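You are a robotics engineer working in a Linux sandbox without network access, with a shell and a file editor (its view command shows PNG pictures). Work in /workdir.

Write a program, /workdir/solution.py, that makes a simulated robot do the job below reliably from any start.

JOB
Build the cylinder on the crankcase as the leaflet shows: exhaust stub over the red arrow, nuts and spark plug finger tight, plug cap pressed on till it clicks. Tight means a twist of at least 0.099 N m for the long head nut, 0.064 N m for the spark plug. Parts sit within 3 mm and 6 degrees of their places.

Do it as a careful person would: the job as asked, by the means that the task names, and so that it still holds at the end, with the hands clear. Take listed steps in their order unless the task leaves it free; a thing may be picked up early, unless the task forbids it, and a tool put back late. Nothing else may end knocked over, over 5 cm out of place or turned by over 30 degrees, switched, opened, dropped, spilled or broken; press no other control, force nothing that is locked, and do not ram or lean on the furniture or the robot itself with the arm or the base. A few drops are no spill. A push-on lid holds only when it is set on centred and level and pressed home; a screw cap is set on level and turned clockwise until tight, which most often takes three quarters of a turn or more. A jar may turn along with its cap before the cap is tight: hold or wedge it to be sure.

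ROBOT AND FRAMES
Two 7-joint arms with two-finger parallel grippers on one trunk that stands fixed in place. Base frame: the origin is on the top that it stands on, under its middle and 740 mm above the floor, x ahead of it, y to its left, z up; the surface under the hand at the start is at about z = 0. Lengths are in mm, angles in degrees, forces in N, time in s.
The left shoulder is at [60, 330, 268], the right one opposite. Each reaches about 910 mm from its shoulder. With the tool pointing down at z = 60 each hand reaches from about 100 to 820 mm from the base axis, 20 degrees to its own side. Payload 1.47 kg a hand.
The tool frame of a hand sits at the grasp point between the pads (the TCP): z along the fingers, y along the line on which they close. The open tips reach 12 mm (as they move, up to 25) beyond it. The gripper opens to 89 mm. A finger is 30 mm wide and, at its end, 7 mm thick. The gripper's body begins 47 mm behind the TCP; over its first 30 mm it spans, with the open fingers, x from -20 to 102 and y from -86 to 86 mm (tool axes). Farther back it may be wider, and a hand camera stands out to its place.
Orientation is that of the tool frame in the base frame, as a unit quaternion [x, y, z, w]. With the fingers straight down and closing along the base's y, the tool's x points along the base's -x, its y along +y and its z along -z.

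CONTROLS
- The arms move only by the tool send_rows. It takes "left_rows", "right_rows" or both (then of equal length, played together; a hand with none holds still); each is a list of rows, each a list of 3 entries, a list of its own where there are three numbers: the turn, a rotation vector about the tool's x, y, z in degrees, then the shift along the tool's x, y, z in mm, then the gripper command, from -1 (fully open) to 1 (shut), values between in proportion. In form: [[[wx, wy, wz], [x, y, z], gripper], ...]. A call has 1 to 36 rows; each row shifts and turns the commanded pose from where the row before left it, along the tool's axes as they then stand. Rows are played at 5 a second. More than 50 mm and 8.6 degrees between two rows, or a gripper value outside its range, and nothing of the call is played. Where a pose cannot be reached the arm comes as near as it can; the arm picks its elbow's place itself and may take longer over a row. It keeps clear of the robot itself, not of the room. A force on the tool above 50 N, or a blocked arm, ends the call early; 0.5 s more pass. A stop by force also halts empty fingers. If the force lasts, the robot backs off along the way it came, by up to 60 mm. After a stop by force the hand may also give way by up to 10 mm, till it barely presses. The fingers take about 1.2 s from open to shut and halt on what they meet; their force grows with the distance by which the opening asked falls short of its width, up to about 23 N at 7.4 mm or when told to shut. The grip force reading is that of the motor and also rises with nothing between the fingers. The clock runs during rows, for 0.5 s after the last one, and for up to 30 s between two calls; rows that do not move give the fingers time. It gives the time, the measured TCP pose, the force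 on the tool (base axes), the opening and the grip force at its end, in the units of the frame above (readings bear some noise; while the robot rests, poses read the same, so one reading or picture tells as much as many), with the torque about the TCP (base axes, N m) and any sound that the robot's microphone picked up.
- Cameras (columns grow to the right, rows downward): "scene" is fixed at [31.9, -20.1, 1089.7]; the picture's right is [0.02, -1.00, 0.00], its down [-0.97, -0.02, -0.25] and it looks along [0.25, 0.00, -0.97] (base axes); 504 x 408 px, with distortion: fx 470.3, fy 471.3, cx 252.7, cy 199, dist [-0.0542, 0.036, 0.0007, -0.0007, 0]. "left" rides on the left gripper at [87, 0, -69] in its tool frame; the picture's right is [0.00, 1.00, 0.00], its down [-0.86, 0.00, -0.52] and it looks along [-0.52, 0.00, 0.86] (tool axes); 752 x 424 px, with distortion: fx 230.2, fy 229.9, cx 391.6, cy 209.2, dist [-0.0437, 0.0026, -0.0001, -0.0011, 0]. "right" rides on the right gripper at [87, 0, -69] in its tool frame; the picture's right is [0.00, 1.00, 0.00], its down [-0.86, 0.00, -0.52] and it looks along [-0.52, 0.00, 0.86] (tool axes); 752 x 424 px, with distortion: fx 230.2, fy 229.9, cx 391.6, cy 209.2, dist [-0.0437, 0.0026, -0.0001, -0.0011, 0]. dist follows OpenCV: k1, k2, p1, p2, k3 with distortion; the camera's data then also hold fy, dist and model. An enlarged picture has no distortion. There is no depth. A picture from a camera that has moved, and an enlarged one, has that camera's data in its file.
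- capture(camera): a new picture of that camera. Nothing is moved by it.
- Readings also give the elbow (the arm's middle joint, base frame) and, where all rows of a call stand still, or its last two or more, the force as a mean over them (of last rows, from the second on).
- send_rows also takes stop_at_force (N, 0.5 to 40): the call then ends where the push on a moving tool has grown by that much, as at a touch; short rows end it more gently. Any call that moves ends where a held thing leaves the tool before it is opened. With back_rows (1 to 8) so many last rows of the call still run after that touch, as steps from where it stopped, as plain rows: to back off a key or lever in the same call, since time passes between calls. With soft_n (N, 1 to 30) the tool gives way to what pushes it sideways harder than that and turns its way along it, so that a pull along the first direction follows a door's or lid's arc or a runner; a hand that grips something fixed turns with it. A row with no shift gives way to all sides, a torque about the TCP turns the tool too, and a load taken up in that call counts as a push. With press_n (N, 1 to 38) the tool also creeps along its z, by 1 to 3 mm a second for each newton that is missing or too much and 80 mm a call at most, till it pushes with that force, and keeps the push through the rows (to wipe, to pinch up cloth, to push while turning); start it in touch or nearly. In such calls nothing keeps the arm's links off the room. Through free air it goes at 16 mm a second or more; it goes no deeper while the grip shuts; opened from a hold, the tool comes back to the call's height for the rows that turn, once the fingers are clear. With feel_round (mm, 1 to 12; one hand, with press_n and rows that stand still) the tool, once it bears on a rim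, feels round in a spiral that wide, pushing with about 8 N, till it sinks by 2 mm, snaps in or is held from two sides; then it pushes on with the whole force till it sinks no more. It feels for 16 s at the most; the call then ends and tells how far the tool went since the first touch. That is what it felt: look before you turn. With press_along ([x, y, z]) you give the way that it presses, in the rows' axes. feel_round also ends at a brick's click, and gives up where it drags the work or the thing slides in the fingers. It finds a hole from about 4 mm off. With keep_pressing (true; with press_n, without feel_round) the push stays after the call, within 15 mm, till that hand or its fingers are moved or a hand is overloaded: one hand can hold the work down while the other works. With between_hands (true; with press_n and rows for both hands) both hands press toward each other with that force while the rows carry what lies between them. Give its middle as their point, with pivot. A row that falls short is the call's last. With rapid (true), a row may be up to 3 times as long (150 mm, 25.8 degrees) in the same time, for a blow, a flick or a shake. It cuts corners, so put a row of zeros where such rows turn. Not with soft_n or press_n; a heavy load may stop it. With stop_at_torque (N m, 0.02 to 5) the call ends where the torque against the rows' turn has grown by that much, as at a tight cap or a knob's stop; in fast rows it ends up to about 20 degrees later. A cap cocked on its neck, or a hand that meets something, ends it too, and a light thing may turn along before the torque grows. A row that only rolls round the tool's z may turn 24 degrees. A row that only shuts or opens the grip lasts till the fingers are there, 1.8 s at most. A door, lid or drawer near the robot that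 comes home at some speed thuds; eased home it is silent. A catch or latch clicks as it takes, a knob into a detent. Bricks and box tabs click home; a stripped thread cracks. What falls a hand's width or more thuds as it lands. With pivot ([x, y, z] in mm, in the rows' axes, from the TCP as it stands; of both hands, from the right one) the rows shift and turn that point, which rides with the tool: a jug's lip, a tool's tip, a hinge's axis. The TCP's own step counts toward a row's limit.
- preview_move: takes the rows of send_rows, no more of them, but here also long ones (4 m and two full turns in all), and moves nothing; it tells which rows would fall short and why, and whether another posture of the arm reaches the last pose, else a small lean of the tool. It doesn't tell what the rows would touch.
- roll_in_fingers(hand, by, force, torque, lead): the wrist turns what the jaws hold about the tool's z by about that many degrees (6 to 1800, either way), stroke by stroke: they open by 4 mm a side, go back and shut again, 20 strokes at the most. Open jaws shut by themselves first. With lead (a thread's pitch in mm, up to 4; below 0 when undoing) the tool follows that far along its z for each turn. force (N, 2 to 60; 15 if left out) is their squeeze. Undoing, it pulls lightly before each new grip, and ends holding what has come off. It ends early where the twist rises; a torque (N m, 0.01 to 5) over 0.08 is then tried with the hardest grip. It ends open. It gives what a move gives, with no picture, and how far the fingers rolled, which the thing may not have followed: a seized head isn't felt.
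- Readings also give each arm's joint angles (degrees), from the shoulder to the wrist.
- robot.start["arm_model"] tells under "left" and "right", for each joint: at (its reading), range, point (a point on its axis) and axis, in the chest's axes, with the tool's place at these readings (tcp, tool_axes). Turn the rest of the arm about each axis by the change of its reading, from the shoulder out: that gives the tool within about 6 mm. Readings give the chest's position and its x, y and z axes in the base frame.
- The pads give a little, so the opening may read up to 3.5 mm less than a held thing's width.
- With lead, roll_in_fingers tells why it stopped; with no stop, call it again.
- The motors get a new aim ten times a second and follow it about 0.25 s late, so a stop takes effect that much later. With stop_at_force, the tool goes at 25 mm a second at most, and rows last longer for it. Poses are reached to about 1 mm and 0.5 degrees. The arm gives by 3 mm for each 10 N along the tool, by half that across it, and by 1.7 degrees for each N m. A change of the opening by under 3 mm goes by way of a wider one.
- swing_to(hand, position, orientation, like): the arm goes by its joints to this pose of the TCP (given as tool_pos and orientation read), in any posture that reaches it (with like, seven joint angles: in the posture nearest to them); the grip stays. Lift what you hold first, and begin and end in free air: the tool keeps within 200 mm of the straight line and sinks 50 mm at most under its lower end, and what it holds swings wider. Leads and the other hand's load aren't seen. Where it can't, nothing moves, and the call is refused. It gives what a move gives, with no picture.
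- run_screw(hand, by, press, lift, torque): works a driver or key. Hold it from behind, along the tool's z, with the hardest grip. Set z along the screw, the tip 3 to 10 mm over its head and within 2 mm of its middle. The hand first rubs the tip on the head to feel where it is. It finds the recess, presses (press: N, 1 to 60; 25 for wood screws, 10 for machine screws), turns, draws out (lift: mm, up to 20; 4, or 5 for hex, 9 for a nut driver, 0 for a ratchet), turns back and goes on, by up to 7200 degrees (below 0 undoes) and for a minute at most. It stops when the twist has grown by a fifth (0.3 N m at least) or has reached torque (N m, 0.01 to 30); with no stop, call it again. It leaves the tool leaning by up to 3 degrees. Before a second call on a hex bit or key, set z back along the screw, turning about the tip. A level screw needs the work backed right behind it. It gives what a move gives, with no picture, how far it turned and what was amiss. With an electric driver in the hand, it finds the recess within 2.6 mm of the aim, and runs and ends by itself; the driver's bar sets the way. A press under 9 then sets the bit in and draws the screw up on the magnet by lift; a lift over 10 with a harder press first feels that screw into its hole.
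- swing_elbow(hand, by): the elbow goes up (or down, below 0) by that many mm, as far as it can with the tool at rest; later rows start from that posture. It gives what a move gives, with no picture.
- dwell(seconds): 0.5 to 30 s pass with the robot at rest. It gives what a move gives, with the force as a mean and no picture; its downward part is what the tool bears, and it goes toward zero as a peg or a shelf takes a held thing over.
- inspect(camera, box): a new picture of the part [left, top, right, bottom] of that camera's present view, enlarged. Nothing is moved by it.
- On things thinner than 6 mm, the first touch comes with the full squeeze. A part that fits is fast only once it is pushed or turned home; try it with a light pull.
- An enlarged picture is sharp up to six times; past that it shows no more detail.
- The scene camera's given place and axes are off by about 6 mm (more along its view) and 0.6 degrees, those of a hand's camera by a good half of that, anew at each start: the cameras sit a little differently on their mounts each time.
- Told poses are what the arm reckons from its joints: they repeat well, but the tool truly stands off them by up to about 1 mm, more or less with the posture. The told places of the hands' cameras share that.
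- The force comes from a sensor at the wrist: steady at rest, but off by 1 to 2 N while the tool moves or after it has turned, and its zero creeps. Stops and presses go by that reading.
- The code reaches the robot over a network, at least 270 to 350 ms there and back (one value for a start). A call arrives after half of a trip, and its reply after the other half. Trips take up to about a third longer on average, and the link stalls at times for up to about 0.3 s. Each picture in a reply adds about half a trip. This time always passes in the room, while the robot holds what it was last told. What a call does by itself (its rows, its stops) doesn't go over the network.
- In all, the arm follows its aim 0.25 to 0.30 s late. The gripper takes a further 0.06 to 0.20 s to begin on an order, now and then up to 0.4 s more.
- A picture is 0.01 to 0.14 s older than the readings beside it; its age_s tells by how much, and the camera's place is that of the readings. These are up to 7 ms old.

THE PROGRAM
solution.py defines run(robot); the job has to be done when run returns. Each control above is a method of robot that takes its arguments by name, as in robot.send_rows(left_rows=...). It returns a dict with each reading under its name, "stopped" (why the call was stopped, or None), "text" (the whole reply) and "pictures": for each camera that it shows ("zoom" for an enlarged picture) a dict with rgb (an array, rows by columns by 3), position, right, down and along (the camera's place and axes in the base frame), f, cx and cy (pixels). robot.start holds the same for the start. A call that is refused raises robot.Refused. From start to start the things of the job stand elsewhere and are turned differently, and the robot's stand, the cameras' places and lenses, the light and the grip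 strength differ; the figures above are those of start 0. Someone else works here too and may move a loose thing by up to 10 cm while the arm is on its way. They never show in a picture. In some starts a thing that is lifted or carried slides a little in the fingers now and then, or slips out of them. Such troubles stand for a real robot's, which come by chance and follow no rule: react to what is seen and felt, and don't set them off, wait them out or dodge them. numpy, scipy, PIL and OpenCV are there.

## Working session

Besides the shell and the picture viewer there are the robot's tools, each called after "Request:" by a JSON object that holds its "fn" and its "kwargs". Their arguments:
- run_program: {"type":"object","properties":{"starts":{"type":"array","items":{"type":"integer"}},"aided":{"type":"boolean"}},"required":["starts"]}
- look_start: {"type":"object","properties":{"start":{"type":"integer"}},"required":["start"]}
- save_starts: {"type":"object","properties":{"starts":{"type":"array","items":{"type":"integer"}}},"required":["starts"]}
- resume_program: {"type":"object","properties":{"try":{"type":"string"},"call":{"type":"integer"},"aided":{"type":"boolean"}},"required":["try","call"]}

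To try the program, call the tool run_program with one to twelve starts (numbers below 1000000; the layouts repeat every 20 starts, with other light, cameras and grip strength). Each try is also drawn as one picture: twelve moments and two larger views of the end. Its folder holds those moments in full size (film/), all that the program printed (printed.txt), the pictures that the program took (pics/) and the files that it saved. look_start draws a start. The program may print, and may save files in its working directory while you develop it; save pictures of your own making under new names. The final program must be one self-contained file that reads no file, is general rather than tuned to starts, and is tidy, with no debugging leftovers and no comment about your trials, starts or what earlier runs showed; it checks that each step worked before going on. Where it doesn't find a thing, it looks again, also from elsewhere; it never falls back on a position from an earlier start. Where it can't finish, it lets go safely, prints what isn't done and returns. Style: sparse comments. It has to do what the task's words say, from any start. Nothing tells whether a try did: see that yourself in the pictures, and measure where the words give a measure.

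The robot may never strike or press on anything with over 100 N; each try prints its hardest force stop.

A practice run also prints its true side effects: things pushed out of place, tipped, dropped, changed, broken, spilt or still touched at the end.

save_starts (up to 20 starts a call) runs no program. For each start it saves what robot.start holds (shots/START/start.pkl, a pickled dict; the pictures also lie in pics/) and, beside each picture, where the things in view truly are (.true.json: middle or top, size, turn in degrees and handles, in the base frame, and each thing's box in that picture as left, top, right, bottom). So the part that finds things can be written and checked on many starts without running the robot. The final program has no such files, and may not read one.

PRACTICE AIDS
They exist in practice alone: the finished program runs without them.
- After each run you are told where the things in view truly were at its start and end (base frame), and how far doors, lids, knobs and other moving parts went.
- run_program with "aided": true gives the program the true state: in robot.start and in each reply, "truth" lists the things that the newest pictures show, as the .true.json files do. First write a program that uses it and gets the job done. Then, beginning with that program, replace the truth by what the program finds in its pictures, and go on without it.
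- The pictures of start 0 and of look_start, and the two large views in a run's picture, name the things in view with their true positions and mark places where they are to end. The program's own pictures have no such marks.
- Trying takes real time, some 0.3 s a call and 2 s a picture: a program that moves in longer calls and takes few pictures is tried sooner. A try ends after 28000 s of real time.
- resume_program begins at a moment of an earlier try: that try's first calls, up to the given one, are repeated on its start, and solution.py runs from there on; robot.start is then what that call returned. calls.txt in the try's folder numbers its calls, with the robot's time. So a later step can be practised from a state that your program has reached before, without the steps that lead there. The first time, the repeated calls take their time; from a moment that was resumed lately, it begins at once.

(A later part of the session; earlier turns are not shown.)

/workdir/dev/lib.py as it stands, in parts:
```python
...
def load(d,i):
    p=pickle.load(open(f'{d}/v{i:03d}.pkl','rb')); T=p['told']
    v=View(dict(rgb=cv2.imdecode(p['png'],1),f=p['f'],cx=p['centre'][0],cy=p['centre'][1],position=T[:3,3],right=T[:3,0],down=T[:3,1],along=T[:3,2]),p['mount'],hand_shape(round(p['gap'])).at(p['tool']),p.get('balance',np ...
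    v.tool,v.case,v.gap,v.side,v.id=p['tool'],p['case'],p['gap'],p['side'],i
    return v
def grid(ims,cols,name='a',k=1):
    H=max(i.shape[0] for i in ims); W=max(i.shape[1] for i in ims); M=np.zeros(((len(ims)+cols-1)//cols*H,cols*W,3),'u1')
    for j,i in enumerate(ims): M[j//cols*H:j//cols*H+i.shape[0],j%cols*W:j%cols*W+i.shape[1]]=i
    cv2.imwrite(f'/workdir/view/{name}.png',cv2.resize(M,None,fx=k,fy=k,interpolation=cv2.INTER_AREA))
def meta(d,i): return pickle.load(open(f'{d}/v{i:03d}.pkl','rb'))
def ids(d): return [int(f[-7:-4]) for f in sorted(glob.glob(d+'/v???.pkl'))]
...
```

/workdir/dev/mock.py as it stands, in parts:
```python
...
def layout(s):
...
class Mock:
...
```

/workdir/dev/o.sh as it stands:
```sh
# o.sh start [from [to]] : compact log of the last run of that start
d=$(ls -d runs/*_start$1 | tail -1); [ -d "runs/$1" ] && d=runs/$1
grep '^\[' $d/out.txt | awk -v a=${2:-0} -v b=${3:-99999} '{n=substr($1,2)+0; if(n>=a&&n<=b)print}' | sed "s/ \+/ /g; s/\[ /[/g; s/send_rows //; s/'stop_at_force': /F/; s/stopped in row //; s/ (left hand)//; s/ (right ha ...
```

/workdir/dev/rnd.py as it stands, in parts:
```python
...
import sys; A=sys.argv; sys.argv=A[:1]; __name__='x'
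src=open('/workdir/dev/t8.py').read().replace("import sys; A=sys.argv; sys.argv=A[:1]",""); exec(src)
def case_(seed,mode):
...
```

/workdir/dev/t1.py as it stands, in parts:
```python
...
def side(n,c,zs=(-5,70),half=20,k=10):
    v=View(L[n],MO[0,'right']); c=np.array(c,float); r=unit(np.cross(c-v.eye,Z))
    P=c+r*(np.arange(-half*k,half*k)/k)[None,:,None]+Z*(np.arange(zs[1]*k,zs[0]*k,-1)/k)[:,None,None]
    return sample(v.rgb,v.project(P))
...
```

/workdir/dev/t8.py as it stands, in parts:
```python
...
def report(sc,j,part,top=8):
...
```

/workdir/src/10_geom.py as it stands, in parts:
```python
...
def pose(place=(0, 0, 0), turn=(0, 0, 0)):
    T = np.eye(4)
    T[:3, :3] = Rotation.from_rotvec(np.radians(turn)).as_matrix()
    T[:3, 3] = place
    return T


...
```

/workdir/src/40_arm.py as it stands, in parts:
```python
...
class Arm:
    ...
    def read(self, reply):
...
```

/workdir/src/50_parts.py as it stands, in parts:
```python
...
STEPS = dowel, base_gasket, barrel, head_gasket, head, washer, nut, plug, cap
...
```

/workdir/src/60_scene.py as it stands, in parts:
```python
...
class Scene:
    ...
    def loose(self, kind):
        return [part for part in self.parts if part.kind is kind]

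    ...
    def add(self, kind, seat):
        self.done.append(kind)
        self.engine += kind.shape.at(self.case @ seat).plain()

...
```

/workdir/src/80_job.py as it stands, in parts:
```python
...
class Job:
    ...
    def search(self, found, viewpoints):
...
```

```bash
cd /workdir && cat > /tmp/a.py <<'E'
exec(open('/workdir/dev/lib.py').read())
d='/workdir/runs/020_start69'
ims=[cv2.resize(load(d,i).rgb.astype('u1')[:,:,::-1],(600,338)) for i in (82,)]
im=cv2.imread(d+'/film/11_1285s.png'); print(im.shape); ims.append(cv2.resize(im,(int(im.shape[1]*338/im.shape[0]),338)))
d='/workdir/runs/020_start68'
for i in ids(d):
    m=meta(d,i)
    if m['call'] in range(450,461): print(i,m['call'],m['by'][-2:]); k=i
ims+=[cv2.resize(load(d,i).rgb.astype('u1')[:,:,::-1],(600,338)) for i in (k-1,k)]
grid(ims,2)
E
python3 /tmp/a.py;  W=200 sh dev/o.sh 68 395 460 | grep "rec washer" | awk '$9>0.5 || $10>0.5' | tail -4
```

```text
(400, 640, 3)
90 453 ['choose', 'search']
91 454 ['scan', 'look']
92 455 ['scan', 'look']
93 457 ['choose', 'search']
94 458 ['scan', 'look']
95 460 ['sight', 'look']
[458 873s] rec washer v94 [268. 98. 11.1] 0.09 [270.1 100.1 10. ] T[4.9 -78.1 154.2] y22 t0
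[458 873s] rec washer v94 [302. 98. 11.1] 0.2 [295.1 91.9 10. ] T[-20.1 -69.9 154.2] y22 t0
[458 873s] rec washer v94 [322. 90. 11.1] 0.73 [313.1 77.3 29.7] y-0 t10.8 T[-38.1 -55.4 134.6] y22 t0
[460 881s] rec washer v95 [313.1 77.4 30.4] 0.26 [308.4 80.5 36. ] y-0 t13.2 T[-33.3 -58.3 128.2] y22 t0
```

View /workdir/view/a.png

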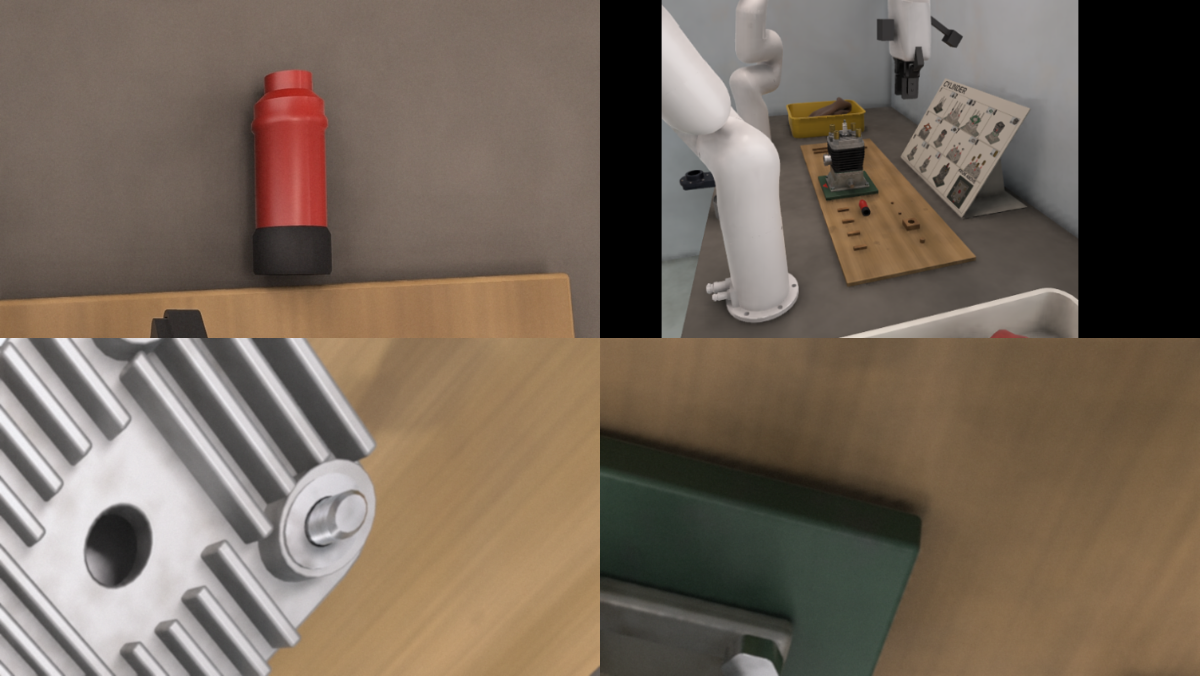

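```bash
cd /workdir && cat dev/mkscene.py; ls dev/scene*; python3 dev/t8.py 0 nut 142 -271; python3 dev/t8.py 11 nut 198 -146; W=200 sh dev/o.sh 71 | grep -E "rec nut.*\[19[0-9]|tri \[(19|20)" ; cat > /tmp/b.py <<'E'
import sys; __name__='x'
exec(open('/workdir/dev/t8.py').read())
r=Mock(17); j=r.job=Job(r); sc=j.scene=layout(17)
for a in j.arms: a.case=sc.case
part=sc.loose(head)[0]; part.pose=pose([83.6,178.9,0])
for kk in STEPS[:4]:
    sc.parts=[p for p in sc.parts if p.kind is not kk]; [sc.add(kk,s) for s in kk.seats]
report(sc,j,part)
E
python3 /tmp/b.py
```

```text
import pickle,glob,sys
for d in sys.argv[1:]:
    f=min(glob.glob(d+'/state*.pkl'),key=lambda f:int(f.split('state')[1][:-4])); s=pickle.load(open(f,'rb')); n=int(d.split('start')[1])%20
    pickle.dump((s['case'],s['leaflet'],s['parts']),open(f'/workdir/dev/scene{n}.pkl','wb')); print(n,len(s['parts']))
dev/scene0.pkl
dev/scene1.pkl
dev/scene11.pkl
dev/scene13.pkl
dev/scene14.pkl
dev/scene16.pkl
dev/scene17.pkl
dev/scene19.pkl
dev/scene2.pkl
dev/scene3.pkl
dev/scene4.pkl
dev/scene6.pkl
dev/scene7.pkl
dev/scene8.pkl
dev/scene9.pkl
0 [ 142.4  -270.71    5.73] [ 0.99 -0.15 -0.  ]
stand [ 148. -272.   29.] face -9 lean -25 op 28.8 fl/side/edge/bulk [0.5 5.8 1.9 3.9] okok spot15 okX
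stand [ 149. -272.   29.] face -9 lean -30 op 28.8 fl/side/edge/bulk [0.5 5.1 2.7 7.1] okok spot11 okX
stand [ 150. -272.   29.] face -9 lean -35 op 28.8 fl/side/edge/bulk [0.5 5.  3.3 1.8] okok spot10 okMARG
stand [ 155. -273.   28.] face 171 lean 50 op 28.8 fl/side/edge/bulk [ 0.5  4.7  1.9 12.3] MARGok MARGX
stand [ 157. -273.   26.] face 171 lean 60 op 21.8 fl/side/edge/bulk [0.  6.2 0.3 2.5] XX MARGX
stand [ 147. -271.   29.] face -9 lean -20 op 28.8 fl/side/edge/bulk [ 0.5  5.6  0.6 -1. ] okok spotinf MARGX
shift [ 152. -272.   29.] face 171 lean 35 op 28.8 fl/side/edge/bulk [ 0.5  5.8  1.3 -2.2] okok spot25 MARGMARG
shift [ 148. -272.   30.] face -9 lean -18 op 21.8 fl/side/edge/bulk [ 1.6  7.8  0.1 -2.4] okok spot29 XX
11 [ 196.78 -145.55    5.7 ] [ 0.72  0.69 -0.02]
shift [ 197. -146.   29.] face -136 lean 35 op 21.8 fl/side/edge/bulk [ 0.5 14.3  0.6  6.6] okLIMB XX
shift [ 187. -155.   25.] face 44 lean 0 op 21.8 fl/side/edge/bulk [ 0.8 14.3  1.8  0.1] okok spot3 MARGX
shift [ 187. -155.   25.] face -136 lean 0 op 21.8 fl/side/edge/bulk [ 0.8 14.3  1.8  0.1] okok spot9 MARGX
shift [ 192. -150.   30.] face 44 lean -18 op 21.8 fl/side/edge/bulk [ 1.7 14.3  0.7 13. ] okok spot3 okok spot1
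shift [ 192. -150.   30.] face -136 lean 18 op 21.8 fl/side/edge/bulk [ 1.7 14.3  0.7 13. ] okok spot9 MARGX
shift [ 196. -145.   32.] face 134 lean 35 op 27.0 fl/side/edge/bulk [ 2.4 12.2  0.3  2.2] okMARG okok spot1
stand [ 196. -147.   30.] face 44 lean -25 op 21.8 fl/side/edge/bulk [ 1.7 14.3 -1.2  2.1] okok spotinf okok spotinf
stand [ 195. -147.   30.] face 44 lean -20 op 21.8 fl/side/edge/bulk [ 1.6 14.3 -1.8 12. ] okok spotinf okok spotinf
[317 951s] rec nut v71 [196.9 -147. 6. ] 0.75 [191.9 -153.5 6.7] y136 t89.6 az45 T[-1. -0.5 0.2] y45 t90
[319 954s] rec nut v72 [199. -146.5 6.8] 0.7 [191. -154. 6.3] y135 t89.6 az45 T[-0.1 -0. 0.6] y45 t90
[319 954s] tri [191.4 -153.9 6.5] y135 t90.0 az45 T[-0.5 -0.2 0.5] y45 t90
fit [113. 179.  39.] face -90 lean 0 op 38 fl/side/edge/bulk [14.8 14.3  8.3 13. ] XX MARGMARG
fit [113. 178.  40.] face -90 lean 10 op 38 fl/side/edge/bulk [13.1 14.3  8.3  2.3] XX XX
fit [113. 177.  40.] face 90 lean 20 op 38 fl/side/edge/bulk [12.2 14.3  8.3 12.9] MARGMARG okMARG
fit [113. 177.  40.] face -90 lean -20 op 38 fl/side/edge/bulk [12.2 14.3  8.3 13. ] okMARG MARGMARG
fit [113. 180.  40.] face 90 lean 10 op 38 fl/side/edge/bulk [13.1 14.3  8.3 -4.1] MARGX okok
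fit [113. 179.  39.] face 90 lean 0 op 38 fl/side/edge/bulk [ 14.8  14.3   8.3 -14.8] XX okok
```

```bash
cd /workdir && grep -h -i "elbow" runs/01[5-7]*/out.txt | cut -c1-260 | head -24; cat dev/xbase.py dev/dry.py dev/limit.py
```

```text
[17 50s] elbow [ 26.7 -27.8  21.7 143.1  11.3  63.4  56.3] [-32.0, 355.0, 549.9]
[18 51s]   > swing_elbow {} ['left hand out of reach, approached as far as the arm can: row 1'] [271.6, 69.2, 218.5] [0.3, 0.1, 0.1] 16.1
[18 51s] elbow [ 26.7 -27.8  21.6 143.   11.3  63.4  56.3] [-32.0, 355.0, 549.9] (1.2624091853774848, 0.2986164011933872) ['stopped', 'text', 'time', 'left_tool_pos', 'left_orientation', 'left_wrist_force', 'left_wrist_torque', 'left_finger_gap', 'left_finger_
[19 52s] (1.2624091853774848, 0.2986164011933872) ['stopped', 'text', 'time', 'left_tool_pos', 'left_orientation', 'left_wrist_force', 'left_mean force', 'left_wrist_torque', 'left_finger_gap', 'left_finger_force', 'left_joint angles', 'left_elbow', 'right_too
[17 52s] elbow [ 41.5 -23.8  19.  138.8   8.8  64.3 -19.8] [-6.0, 366.0, 556.0]
[18 53s]   > swing_elbow {} ['left hand out of reach, approached as far as the arm can: row 1'] [221.0, 15.5, 228.4] [0.1, -0.2, -0.3] 12.8
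[18 53s] elbow [ 41.5 -23.8  19.  138.8   8.8  64.3 -19.8] [-6.0, 366.0, 556.0] (1.2596499421111549, 0.26092468772964333) ['stopped', 'text', 'time', 'left_tool_pos', 'left_orientation', 'left_wrist_force', 'left_wrist_torque', 'left_finger_gap', 'left_finger_
[19 55s] (1.2596499421111549, 0.26092468772964333) ['stopped', 'text', 'time', 'left_tool_pos', 'left_orientation', 'left_wrist_force', 'left_mean force', 'left_wrist_torque', 'left_finger_gap', 'left_finger_force', 'left_joint angles', 'left_elbow', 'right_to
[17 58s] elbow [ 40.2 -18.6  14.5 135.    5.   63.1 -68.3] [17.1, 349.1, 562.0]
[18 59s]   > swing_elbow {} ['left hand out of reach, approached as far as the arm can: row 1'] [270.4, 18.7, 229.1] [-0.1, 0.3, -0.2] 10.8
[18 59s] elbow [ 40.2 -18.6  14.5 135.    5.   63.1 -68.3] [17.1, 349.1, 562.0] (1.2597849336616376, 0.16606937907044106) ['stopped', 'text', 'time', 'left_tool_pos', 'left_orientation', 'left_wrist_force', 'left_wrist_torque', 'left_finger_gap', 'left_finger_
[19 61s] (1.2597849336616376, 0.16606937907044106) ['stopped', 'text', 'time', 'left_tool_pos', 'left_orientation', 'left_wrist_force', 'left_mean force', 'left_wrist_torque', 'left_finger_gap', 'left_finger_force', 'left_joint angles', 'left_elbow', 'right_to
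[17 50s] elbow [ 20.9 -35.9  21.2 149.2  13.2  65.5  48. ] [-70.0, 359.1, 534.1]
[18 52s]   > swing_elbow {} ['left hand out of reach, approached as far as the arm can: row 1'] [273.2, 119.0, 213.8] [0.3, 0.1, -0.1] 16.0
[18 52s] elbow [ 34.4 -33.9   9.4 149.4   5.5  64.2  54.9] [-44.1, 391.0, 540.1] (1.6821617596637513, 0.27731640894262494) ['stopped', 'text', 'time', 'left_tool_pos', 'left_orientation', 'left_wrist_force', 'left_wrist_torque', 'left_finger_gap', 'left_finger
[19 53s] (1.5272568859142708, 0.27731640894262494) ['stopped', 'text', 'time', 'left_tool_pos', 'left_orientation', 'left_wrist_force', 'left_mean force', 'left_wrist_torque', 'left_finger_gap', 'left_finger_force', 'left_joint angles', 'left_elbow', 'right_to
[17 53s] elbow [ 24.  -29.   23.8 141.9  12.6  65.8  99.8] [-40.0, 350.9, 548.0]
[18 54s]   > swing_elbow {} ['left hand out of reach, approached as far as the arm can: row 1'] [269.5, 69.8, 227.3] [-0.2, -0.2, -0.3] 10.9
[18 54s] elbow [ 41.8 -26.7   8.2 142.2   4.3  64.6 107.2] [-7.9, 381.1, 553.0] (0.80712524045435, 0.33013240295187823) ['stopped', 'text', 'time', 'left_tool_pos', 'left_orientation', 'left_wrist_force', 'left_wrist_torque', 'left_finger_gap', 'left_finger_fo
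[19 56s] (0.7890630665374987, 0.326337939057043) ['stopped', 'text', 'time', 'left_tool_pos', 'left_orientation', 'left_wrist_force', 'left_mean force', 'left_wrist_torque', 'left_finger_gap', 'left_finger_force', 'left_joint angles', 'left_elbow', 'right_tool
_IDS={0: [233, 173], 1: [201, 124], 2: [237, 174], 3: [201, 249], 4: [248, 275], 5: [204, 182], 6: [203, 192], 7: [251, 217], 8: [199, 182], 9: [275, 210], 10: [273, 180], 11: [196, 221], 12: [122, 131], 13: [205, 228], 14: [346, 145], 15: [218, 214], 16: [123, 155], 17: [172, 201], 18: [202, 205], 19: [205, 111]}
def layout_of(robot):
    c=[t for t in robot.start["truth"] if "cylinder head" in t["name"]][0]["centre"][:2]
    return min(_IDS,key=lambda n:norm(np.subtract(_IDS[n],c)))
_KN={'barrel':barrel,'copper':head_gasket,'green base':base_gasket,'cylinder head':head,'washer':washer,'dowel':dowel,'nut':nut,'cap':cap,'spark':plug}
def quick(robot,side=0):
    job=Job(robot); arm,other=job.arms[side],job.arms[1-side]
    job.n=layout_of(robot)
    right=job.arms[1]; left=job.arms[0]
    right.swing(right.beside)
    if side==0: right.swing(right.behind)
    else: left.swing(left.beside); left.swing(left.behind)
    arm.swing(arm.lookout); job.active=arm
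    arm.send([arm.row()]); wide=arm.picture(); arm.balance=wide.balance=white_balance(wide.rgb)
    job.gauge_camera(arm,job.find_crankcase(arm,wide)); job.scene=Scene(arm.case)
    job.scene.leaflet=LEAFLET.at(find_leaflet([wide],arm.case)).plain()
    for t in robot.start['truth']:
        k=next((k for n,k in _KN.items() if n in t['name']),None)
        if k:
            T=k.centred(spin(Z,t['yaw']+90),t['centre'])
            job.scene.parts.append(Part(k,T@pose(8*X*(k is barrel))))
    job.arms=[arm,arm]
    return job,arm
# dry.py exp N.. : runs an experiment against the mock
import sys; A=sys.argv[1:]; __name__='dry'
exec(open('/workdir/dev/mock.py').read())
def log(*a): pass
def quick(r,side=0):
    j=r.job=Job(r); j.scene=layout(r.n); j.n=r.n
    for a in j.arms: a.case=j.scene.case
    arm=j.active=j.arms[side]; arm.swing(arm.lookout); j.arms=[arm,arm]
    j.search=lambda *a:None; j.examine=lambda a,p:None; j.gauge_hold=lambda a:None; j.check=lambda *a:True; j.seen_at=lambda *a:True
    v=load('/workdir/runs/014_start7',49); arm.picture=lambda *a:v
    g=j.grasp
    def grasp(part,plan): r.width=plan.grip.width; g(part,plan)
    j.grasp=grasp
    return j,arm
for f in 'swing_elbow','dwell','preview_move':
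    if not hasattr(Mock,f): setattr(Mock,f,lambda s,**k:s.st|dict(stopped=None,text=''))
exec(open(f'/workdir/dev/{A[0]}.py').read())
for n in A[1:]:
    r=Mock(int(n)); r.n=int(n); _run(r); print(n,'ok',round(r.t),r.notes[:2])

_R=[0]; _MAXR=[8]; _MAXT=[4500]
def _lim(j):
    _R[0]+=sys.exc_info()[1] is not None
    if _R[0]>_MAXR[0]: raise RuntimeError('too many recoveries')
_wrap(Job,'recover',None,_lim)
def _lim2(j,k,s):
    if _time.time()-_T0>_MAXT[0]: raise RuntimeError('time')
_wrap(Job,'fit',None,_lim2)
```

```bash
cd /workdir && cp -r src /tmp/src_020 && cat dev/ed.py && sed -n '/^def refine/,$p' src/30*.py
```

```text
def sub(p,*pairs):
    import glob
    p=glob.glob(f'/workdir/src/{p}*')[0] if p[0].isdigit() else p
    s=open(p).read()
    for a,b in zip(pairs[::2],pairs[1::2]):
        assert s.count(a)==1,(p,a,s.count(a))
        s=s.replace(a,b)
    open(p,'w').write(s)
def put(p,name,text):
    """replace the def/class called name by text"""
    import glob,re
    p=glob.glob(f'/workdir/src/{p}*')[0]; L=open(p).read().split('\n')
    k=[i for i,l in enumerate(L) if re.match(rf' *(def|class) {name}\b',l)]; assert len(k)==1,(name,k); k=k[0]
    ind=len(L[k])-len(L[k].lstrip()); e=k+1
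    while e<len(L) and (not L[e].strip() or len(L[e])-len(L[e].lstrip())>ind): e+=1
    while not L[e-1].strip(): e-=1
    new=text.strip('\n').split('\n') if text.strip() else []
    if not new:
        while k and not L[k-1].strip(): k-=1
    open(p,'w').write('\n'.join(L[:k]+new+L[e:]))
def refine(view, shape, T, slack=FLAT, reach=2.5, axes=np.eye(3), prior=None):
    """Fits the pose to edges within reach; slack is its freedom along and about the axes."""
    prior = T if prior is None else prior
    stiffness = np.kron(np.eye(2), axes.T) / np.array(slack)[:, None]
    widest = max(3, reach * view.scale(T[:3, 3]))
    for width in np.r_[np.geomspace(widest, 3, 6), 3]:
        points, pixels, along, across, _ = view.outline(shape, T)
        if len(points) < 10:
            break
        offsets, found = view.edge_offsets(pixels, along, across, int(width))
        edge = pixels + across * offsets[:, None]
        plane = unit(np.cross(view.ray(edge), view.ray(edge + along)))
        plane *= view.f / np.linalg.norm(points - view.eye, axis=1)[:, None]
        local = apply(inv(T), points)
        for spread in (width, width / 2, width / 4):
            points = apply(T, local)
            miss = ((points - view.eye) * plane).sum(1)
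            weight = found / np.sqrt(1 + (miss / spread) ** 2) / (1 + width / 2)
            J = np.c_[plane, np.radians(np.cross(points - T[:3, 3], plane))]
            drift = np.r_[(T - prior)[:3, 3], turn_of(T @ inv(prior))]
            step = -np.linalg.lstsq(np.vstack([J * weight[:, None], stiffness]),
                                    np.r_[miss * weight, stiffness @ drift], rcond=None)[0]
            T = placed(pose(turn=step[3:]) @ T, T[:3, 3] + step[:3])
    return T


def match(view, shape, T):
    """The share of the shape's edges that the picture bears out."""
    points, pixels, along, across, shown = view.outline(shape, T)
    if len(points) < 15:
        return 0.0
    offsets, found = view.edge_offsets(pixels, along, across, 4)
    c, s = sample(view.directions, pixels[None])[0].T
    aligned = c * (across[:, 0] ** 2 - across[:, 1] ** 2) + 2 * s * across.prod(1) > 0.7 * np.hypot(c, s)
    close = np.abs(offsets) < 1.0 + 0.08 * view.scale(T[:3, 3])
    return float((found & close & aligned).mean() * min(1, shown / 0.3))


def sweep(view, shape, T, span, step, axes=(X, Y)):
    """The best place for the shape on a grid round T, with its score."""
    points, _, _, across, shown = view.outline(shape, T)
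    if len(points) < 10:
        return 0.0, T
    keep = np.unique(np.linspace(0, len(points) - 1, 250).astype(int))
    points, across = points[keep], across[keep]
    line = np.arange(-int(span / step), int(span / step) + 1) * step
    moves = (line[:, None, None] * axes[0] + line[None, :, None] * axes[1]).reshape(-1, 3)
    support = view.support(view.project(points + moves[:, None]), across, 0.6 * step * view.scale(T[:3, 3]))
    score = support.mean(1) * min(1, shown / 0.3)
    return float(score.max()), shifted(T, moves[score.argmax()])


def locate(view, shape, guesses, span, step, slack=FLAT, tries=3):
    swept = sorted((sweep(view, shape, T, span, step) for T in guesses), key=lambda found: -found[0])
    fits = [refine(view, shape, T, slack, 1.5 * step) for _, T in swept[:tries]]
    return best_of((match(view, shape, T), T) for T in fits)


def crossing(views, points):
    """Where the views' lines of sight to their points meet."""
    rays = [unit(point - view.eye) for view, point in zip(views, points)]
    across = [np.eye(3) - np.outer(ray, ray) for ray in rays]
    return np.linalg.solve(sum(across), sum(A @ view.eye for A, view in zip(across, views)))


def find_leaflet(views, case):
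    """The pose of the middle of the leaflet's lower edge, from its pale margin."""
    slope = np.array([0.5, 0, 0.866])
    rim = [(y * Y, slope) for y in range(-200, 201, 10)]
    rim += [(side * 210 * Y + up * slope, -side * Y) for side in (1, -1) for up in range(4, 50, 5)]
    inside, outside = (np.array([7 * Z + point + way * inward for point, inward in rim]) for way in (3, -4))

    def contrast(T):
        total = 0
        for view in views:
            pixels = view.project(apply(T, [inside, outside]))
            paper, table = sample(view.cues['paper'], pixels)
            total += np.clip(paper - table, -0.2, 0.2) @ view.holds(pixels).all(0)
        return total

    T = pose(case[:3, 3] + 230 * X)
    for lines in ((range(-110, 120, 4), [0], range(-12, 13, 2)), ([0], range(-250, 251, 4), [0]),
                  (range(-4, 5, 2), range(-6, 7, 3), np.arange(-1.5, 2, 0.5))):
        tries = [T @ pose([x, y, 0], Z * yaw) for x, y, yaw in lattice(*lines).reshape(-1, 3)]
        T = max(tries, key=contrast)
    return T


def reconcile(views, fits):
    """The camera's seat on its mount and the crankcase's pose that make the fits agree."""
    marks = np.vstack([np.c_[STUDS, np.full(4, STUD_TOP)], np.c_[2 * STUDS, np.full(4, PLATE_TOP)]])
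    seen = [apply(inv(view.camera) @ T, marks) for view, T in zip(views, fits)]

    def unpack(x):
        return pose(x[:3], x[3:6]), pose([x[6], x[7], 0], Z * x[8])

    def misses(x):
        mount, case = unpack(x)
        gaps = [apply(view.told @ mount, local) - apply(case, marks + 0.9 * Z) for view, local in zip(views, seen)]
        return np.r_[np.ravel(gaps), x[:3] / 8, x[3:6]]

    result = least_squares(misses, np.r_[np.zeros(6), fits[0][:2, 3], heading(fits[0][:3, 0])])
    return *unpack(result.x), np.abs(result.fun[:-6]).max()


def calibrate(views, case):
    def redness(T):
        arrow = apply(T, [[[*ARROW.mean(0), PLATE_TOP]]])
        return sum(sample(view.cues['red'], view.project(arrow)).item() for view in views)

    for span, step, depths in (16, 2, range(-8, 9, 4)), (4, 1, (-3, 0, 3)), (2, 0.5, (-1.5, 0, 1.5)):
        guesses = [shifted(case, Z * depth) for depth in depths]
        mount, case, miss = reconcile(views, [locate(view, CRANKCASE, guesses, span, step, FREE)[1] for view in views])
        for view in views:
            view.camera = view.told @ mount
        case = max((case @ spin(Z, yaw) for yaw in range(0, 360, 90)), key=redness)
    return mount, case, miss
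```

```bash
cd /workdir && cat > /tmp/c.py <<'E'
import re,glob
for d in sorted(glob.glob('runs/020_*')):
    out=[];side=None
    for l in open(d+'/out.txt'):
        if '==' in l: k=l.split()[3]
        if ' plan ' in l: side=l.split()[3]
        if ' lowered' in l: j7=float(l.replace(']',' ').split()[-1]); 
        m=re.search(r'fingers rolled: ([\d.]+)',l)
        if m:
            w=j7*(1 if side=='right' else -1); out.append(f'{k[0]}{side[0]}{60+(150-w)%60+float(m[1])+(1800 if k=="nut" else 1500):.0f}')
    print(d,*out)
E
python3 /tmp/c.py; grep -h "roll_in" runs/020_start63/out.txt | tail -1
```

```text
runs/020_start60 nl2063 nl2032 nr2080
runs/020_start61 nr2044 nl2012 nl2044 nr2136 sr1752
runs/020_start63 nr2032 nr2120 nr2054 nr2082 sr1804
runs/020_start67
runs/020_start68
runs/020_start69 nl2035 nr2048 nr2063 nr2072 sl1743
runs/020_start71 nr2079 nr2020 nr2068
runs/020_start72 nl2062 nl2059 nl2040 nl2057 sr2674 sr1728
runs/020_start73
runs/020_start76 nr2047 nl2036 nr2056 nr2049 sr1817
runs/020_start77
runs/020_start79 nr2045 nr2040 nr2028 nr2050 sr1745
[347 1186s]   > roll_in_fingers {} ['fingers rolled: 233.0', 'strokes: 4', 'stopped: the twist at the wrist rose to the torque asked for'] [300.8, 89.5, 199.0] [-1.3, -7.9, -0.6] 18.8
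```

```bash
cd /workdir && W=260 sh dev/o.sh 72 | awk '/== spark/{p=1} /== plug cap/{p=0} p' | tail -9; sed -n '/^def refine/q;p' src/30*.py | sed -n '/def outline/,$p'
```

```text
[372 1071s] grasped 12.0 [0.1 0. 0.2] [11.3 -5.5 -5.8 144.1 -0.7 41.5 7.1]
[374 1076s] hold v76 [22. 33. 57. 60. 42.] [-0.5 0.9 -1.3] [0.1 -0.3 -1.6] 12.0 T[-1.1 -1. -0.6] y-59 t0
[376 1082s] > {F5} [8: touch] [250.5 -8.3 209.0] [0.0 -0.5 0.6] 12.0
[377 1092s] > {press_n: 3 feel_round: 3} [the right tool went since the first touch: [-0.9 -1.7 -4.5] 4: it sank and bears again or is held from two sides] [249.5 -10.3 204.5] [0.5 1.1 0.9] 12.0
[377 1092s] lowered [-0.8 -1.6 148.7] y60 t0.3 [39.8 -18.2 18.3 138.6 6.6 59. -4.5]
[382 1114s] > {stop_at_torque: 0.09} [8: the torque grew by the amount asked] [248.4 -11.1 201.9] [-1.4 0.3 -2.7] 12.0
[383 1178s] > roll_in_fingers {} [fingers rolled: 1080.0 strokes: 7] [249.6 -10.3 196.9] [-0.8 0.9 -1.4] 18.8
[384 1211s] > roll_in_fingers {} [fingers rolled: 133.0 strokes: 4 stopped: the twist at the wrist rose to the torque asked for] [250.6 -10.2 197.8] [-1.0 1.5 -3.3] 18.8
[386 1212s] check v77 True 0.62 [-0.2 0.4 0. ] y3 t0.0 T[-0.7 -0.3 0. ] y-59 t0
    def outline(self, shape, T):
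        step = 2.0 ** round(np.log2(5 / self.scale(T[:3, 3])))
        points, tangents = shape.outline(apply(inv(T), self.eye), step)
        points, tangents = apply(T, points), tangents @ T[:3, :3].T
        seen_length = np.linalg.norm(np.cross(tangents, unit(points - self.eye)), axis=1).cumsum()
        even = np.diff(np.floor(seen_length), prepend=0) > 0
        points, tangents = points[even], tangents[even]
        shows = self.holds(self.project(points))
        shows[shows] = ~self.cover.hides(points[shows], self.eye)
        points, tangents = points[shows], tangents[shows]
        pixels = self.project(points)
        along = unit(self.project(points + 0.1 * tangents) - pixels)
        return points, pixels, along, along[:, ::-1] * [1, -1], shows.sum() / max(len(shows), 1)

    def edge_offsets(self, pixels, along, across, reach):
        """For each pixel, the way across to the likeliest edge, and whether there is one."""
        s = np.arange(-reach - 2, reach + 3)
        grid = pixels[:, None] + across[:, None] * s[:, None]
        strip = sum(sample(self.soft, grid + along[:, None] * t) for t in (-2, -1, 0, 1, 2)) / 5
        slope = np.linalg.norm(strip[:, 2:] - strip[:, :-2], axis=2) / 2
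        before, here, after = slope[:, :-2], slope[:, 1:-1], slope[:, 2:]
        peak = (here >= before) & (here > after) & (here > 2.5)
        merit = peak * here / (here + 10) * np.exp(-(s[2:-2] / reach) ** 2)
        best = np.arange(len(pixels)), merit.argmax(1)
        bend = np.minimum(before + after - 2 * here, -1e-6)[best]
        return s[2:-2][best[1]] + np.clip((before - after)[best] / (2 * bend), -1, 1), peak[best]


def camera_pose(picture):
    T = pose(picture['position'])
    axes = np.array([picture['right'], picture['down'], picture['along']]).T
    T[:3, :3] = Rotation.from_matrix(axes).as_matrix()
    return T


def white_balance(rgb):
    r, g, b = rgb.transpose(2, 0, 1)
    wood = (b < 0.75 * r) & (b > 0.45 * g) & (g > 0.65 * r) & (g < r)
    return np.array([150, 118, 78]) / np.median(rgb[wood], 0) if wood.any() else np.ones(3)


def sample(image, pixels):
    return cv2.remap(image, pixels.astype(np.float32), None, cv2.INTER_LINEAR,
                     borderMode=cv2.BORDER_REPLICATE)


FLAT = (50, 50, 0.001, 0.001, 0.001, 30)
UPRIGHT = (50, 50, 50, 0.001, 0.001, 30)
FREE = (50, 50, 50, 30, 30, 30)
```

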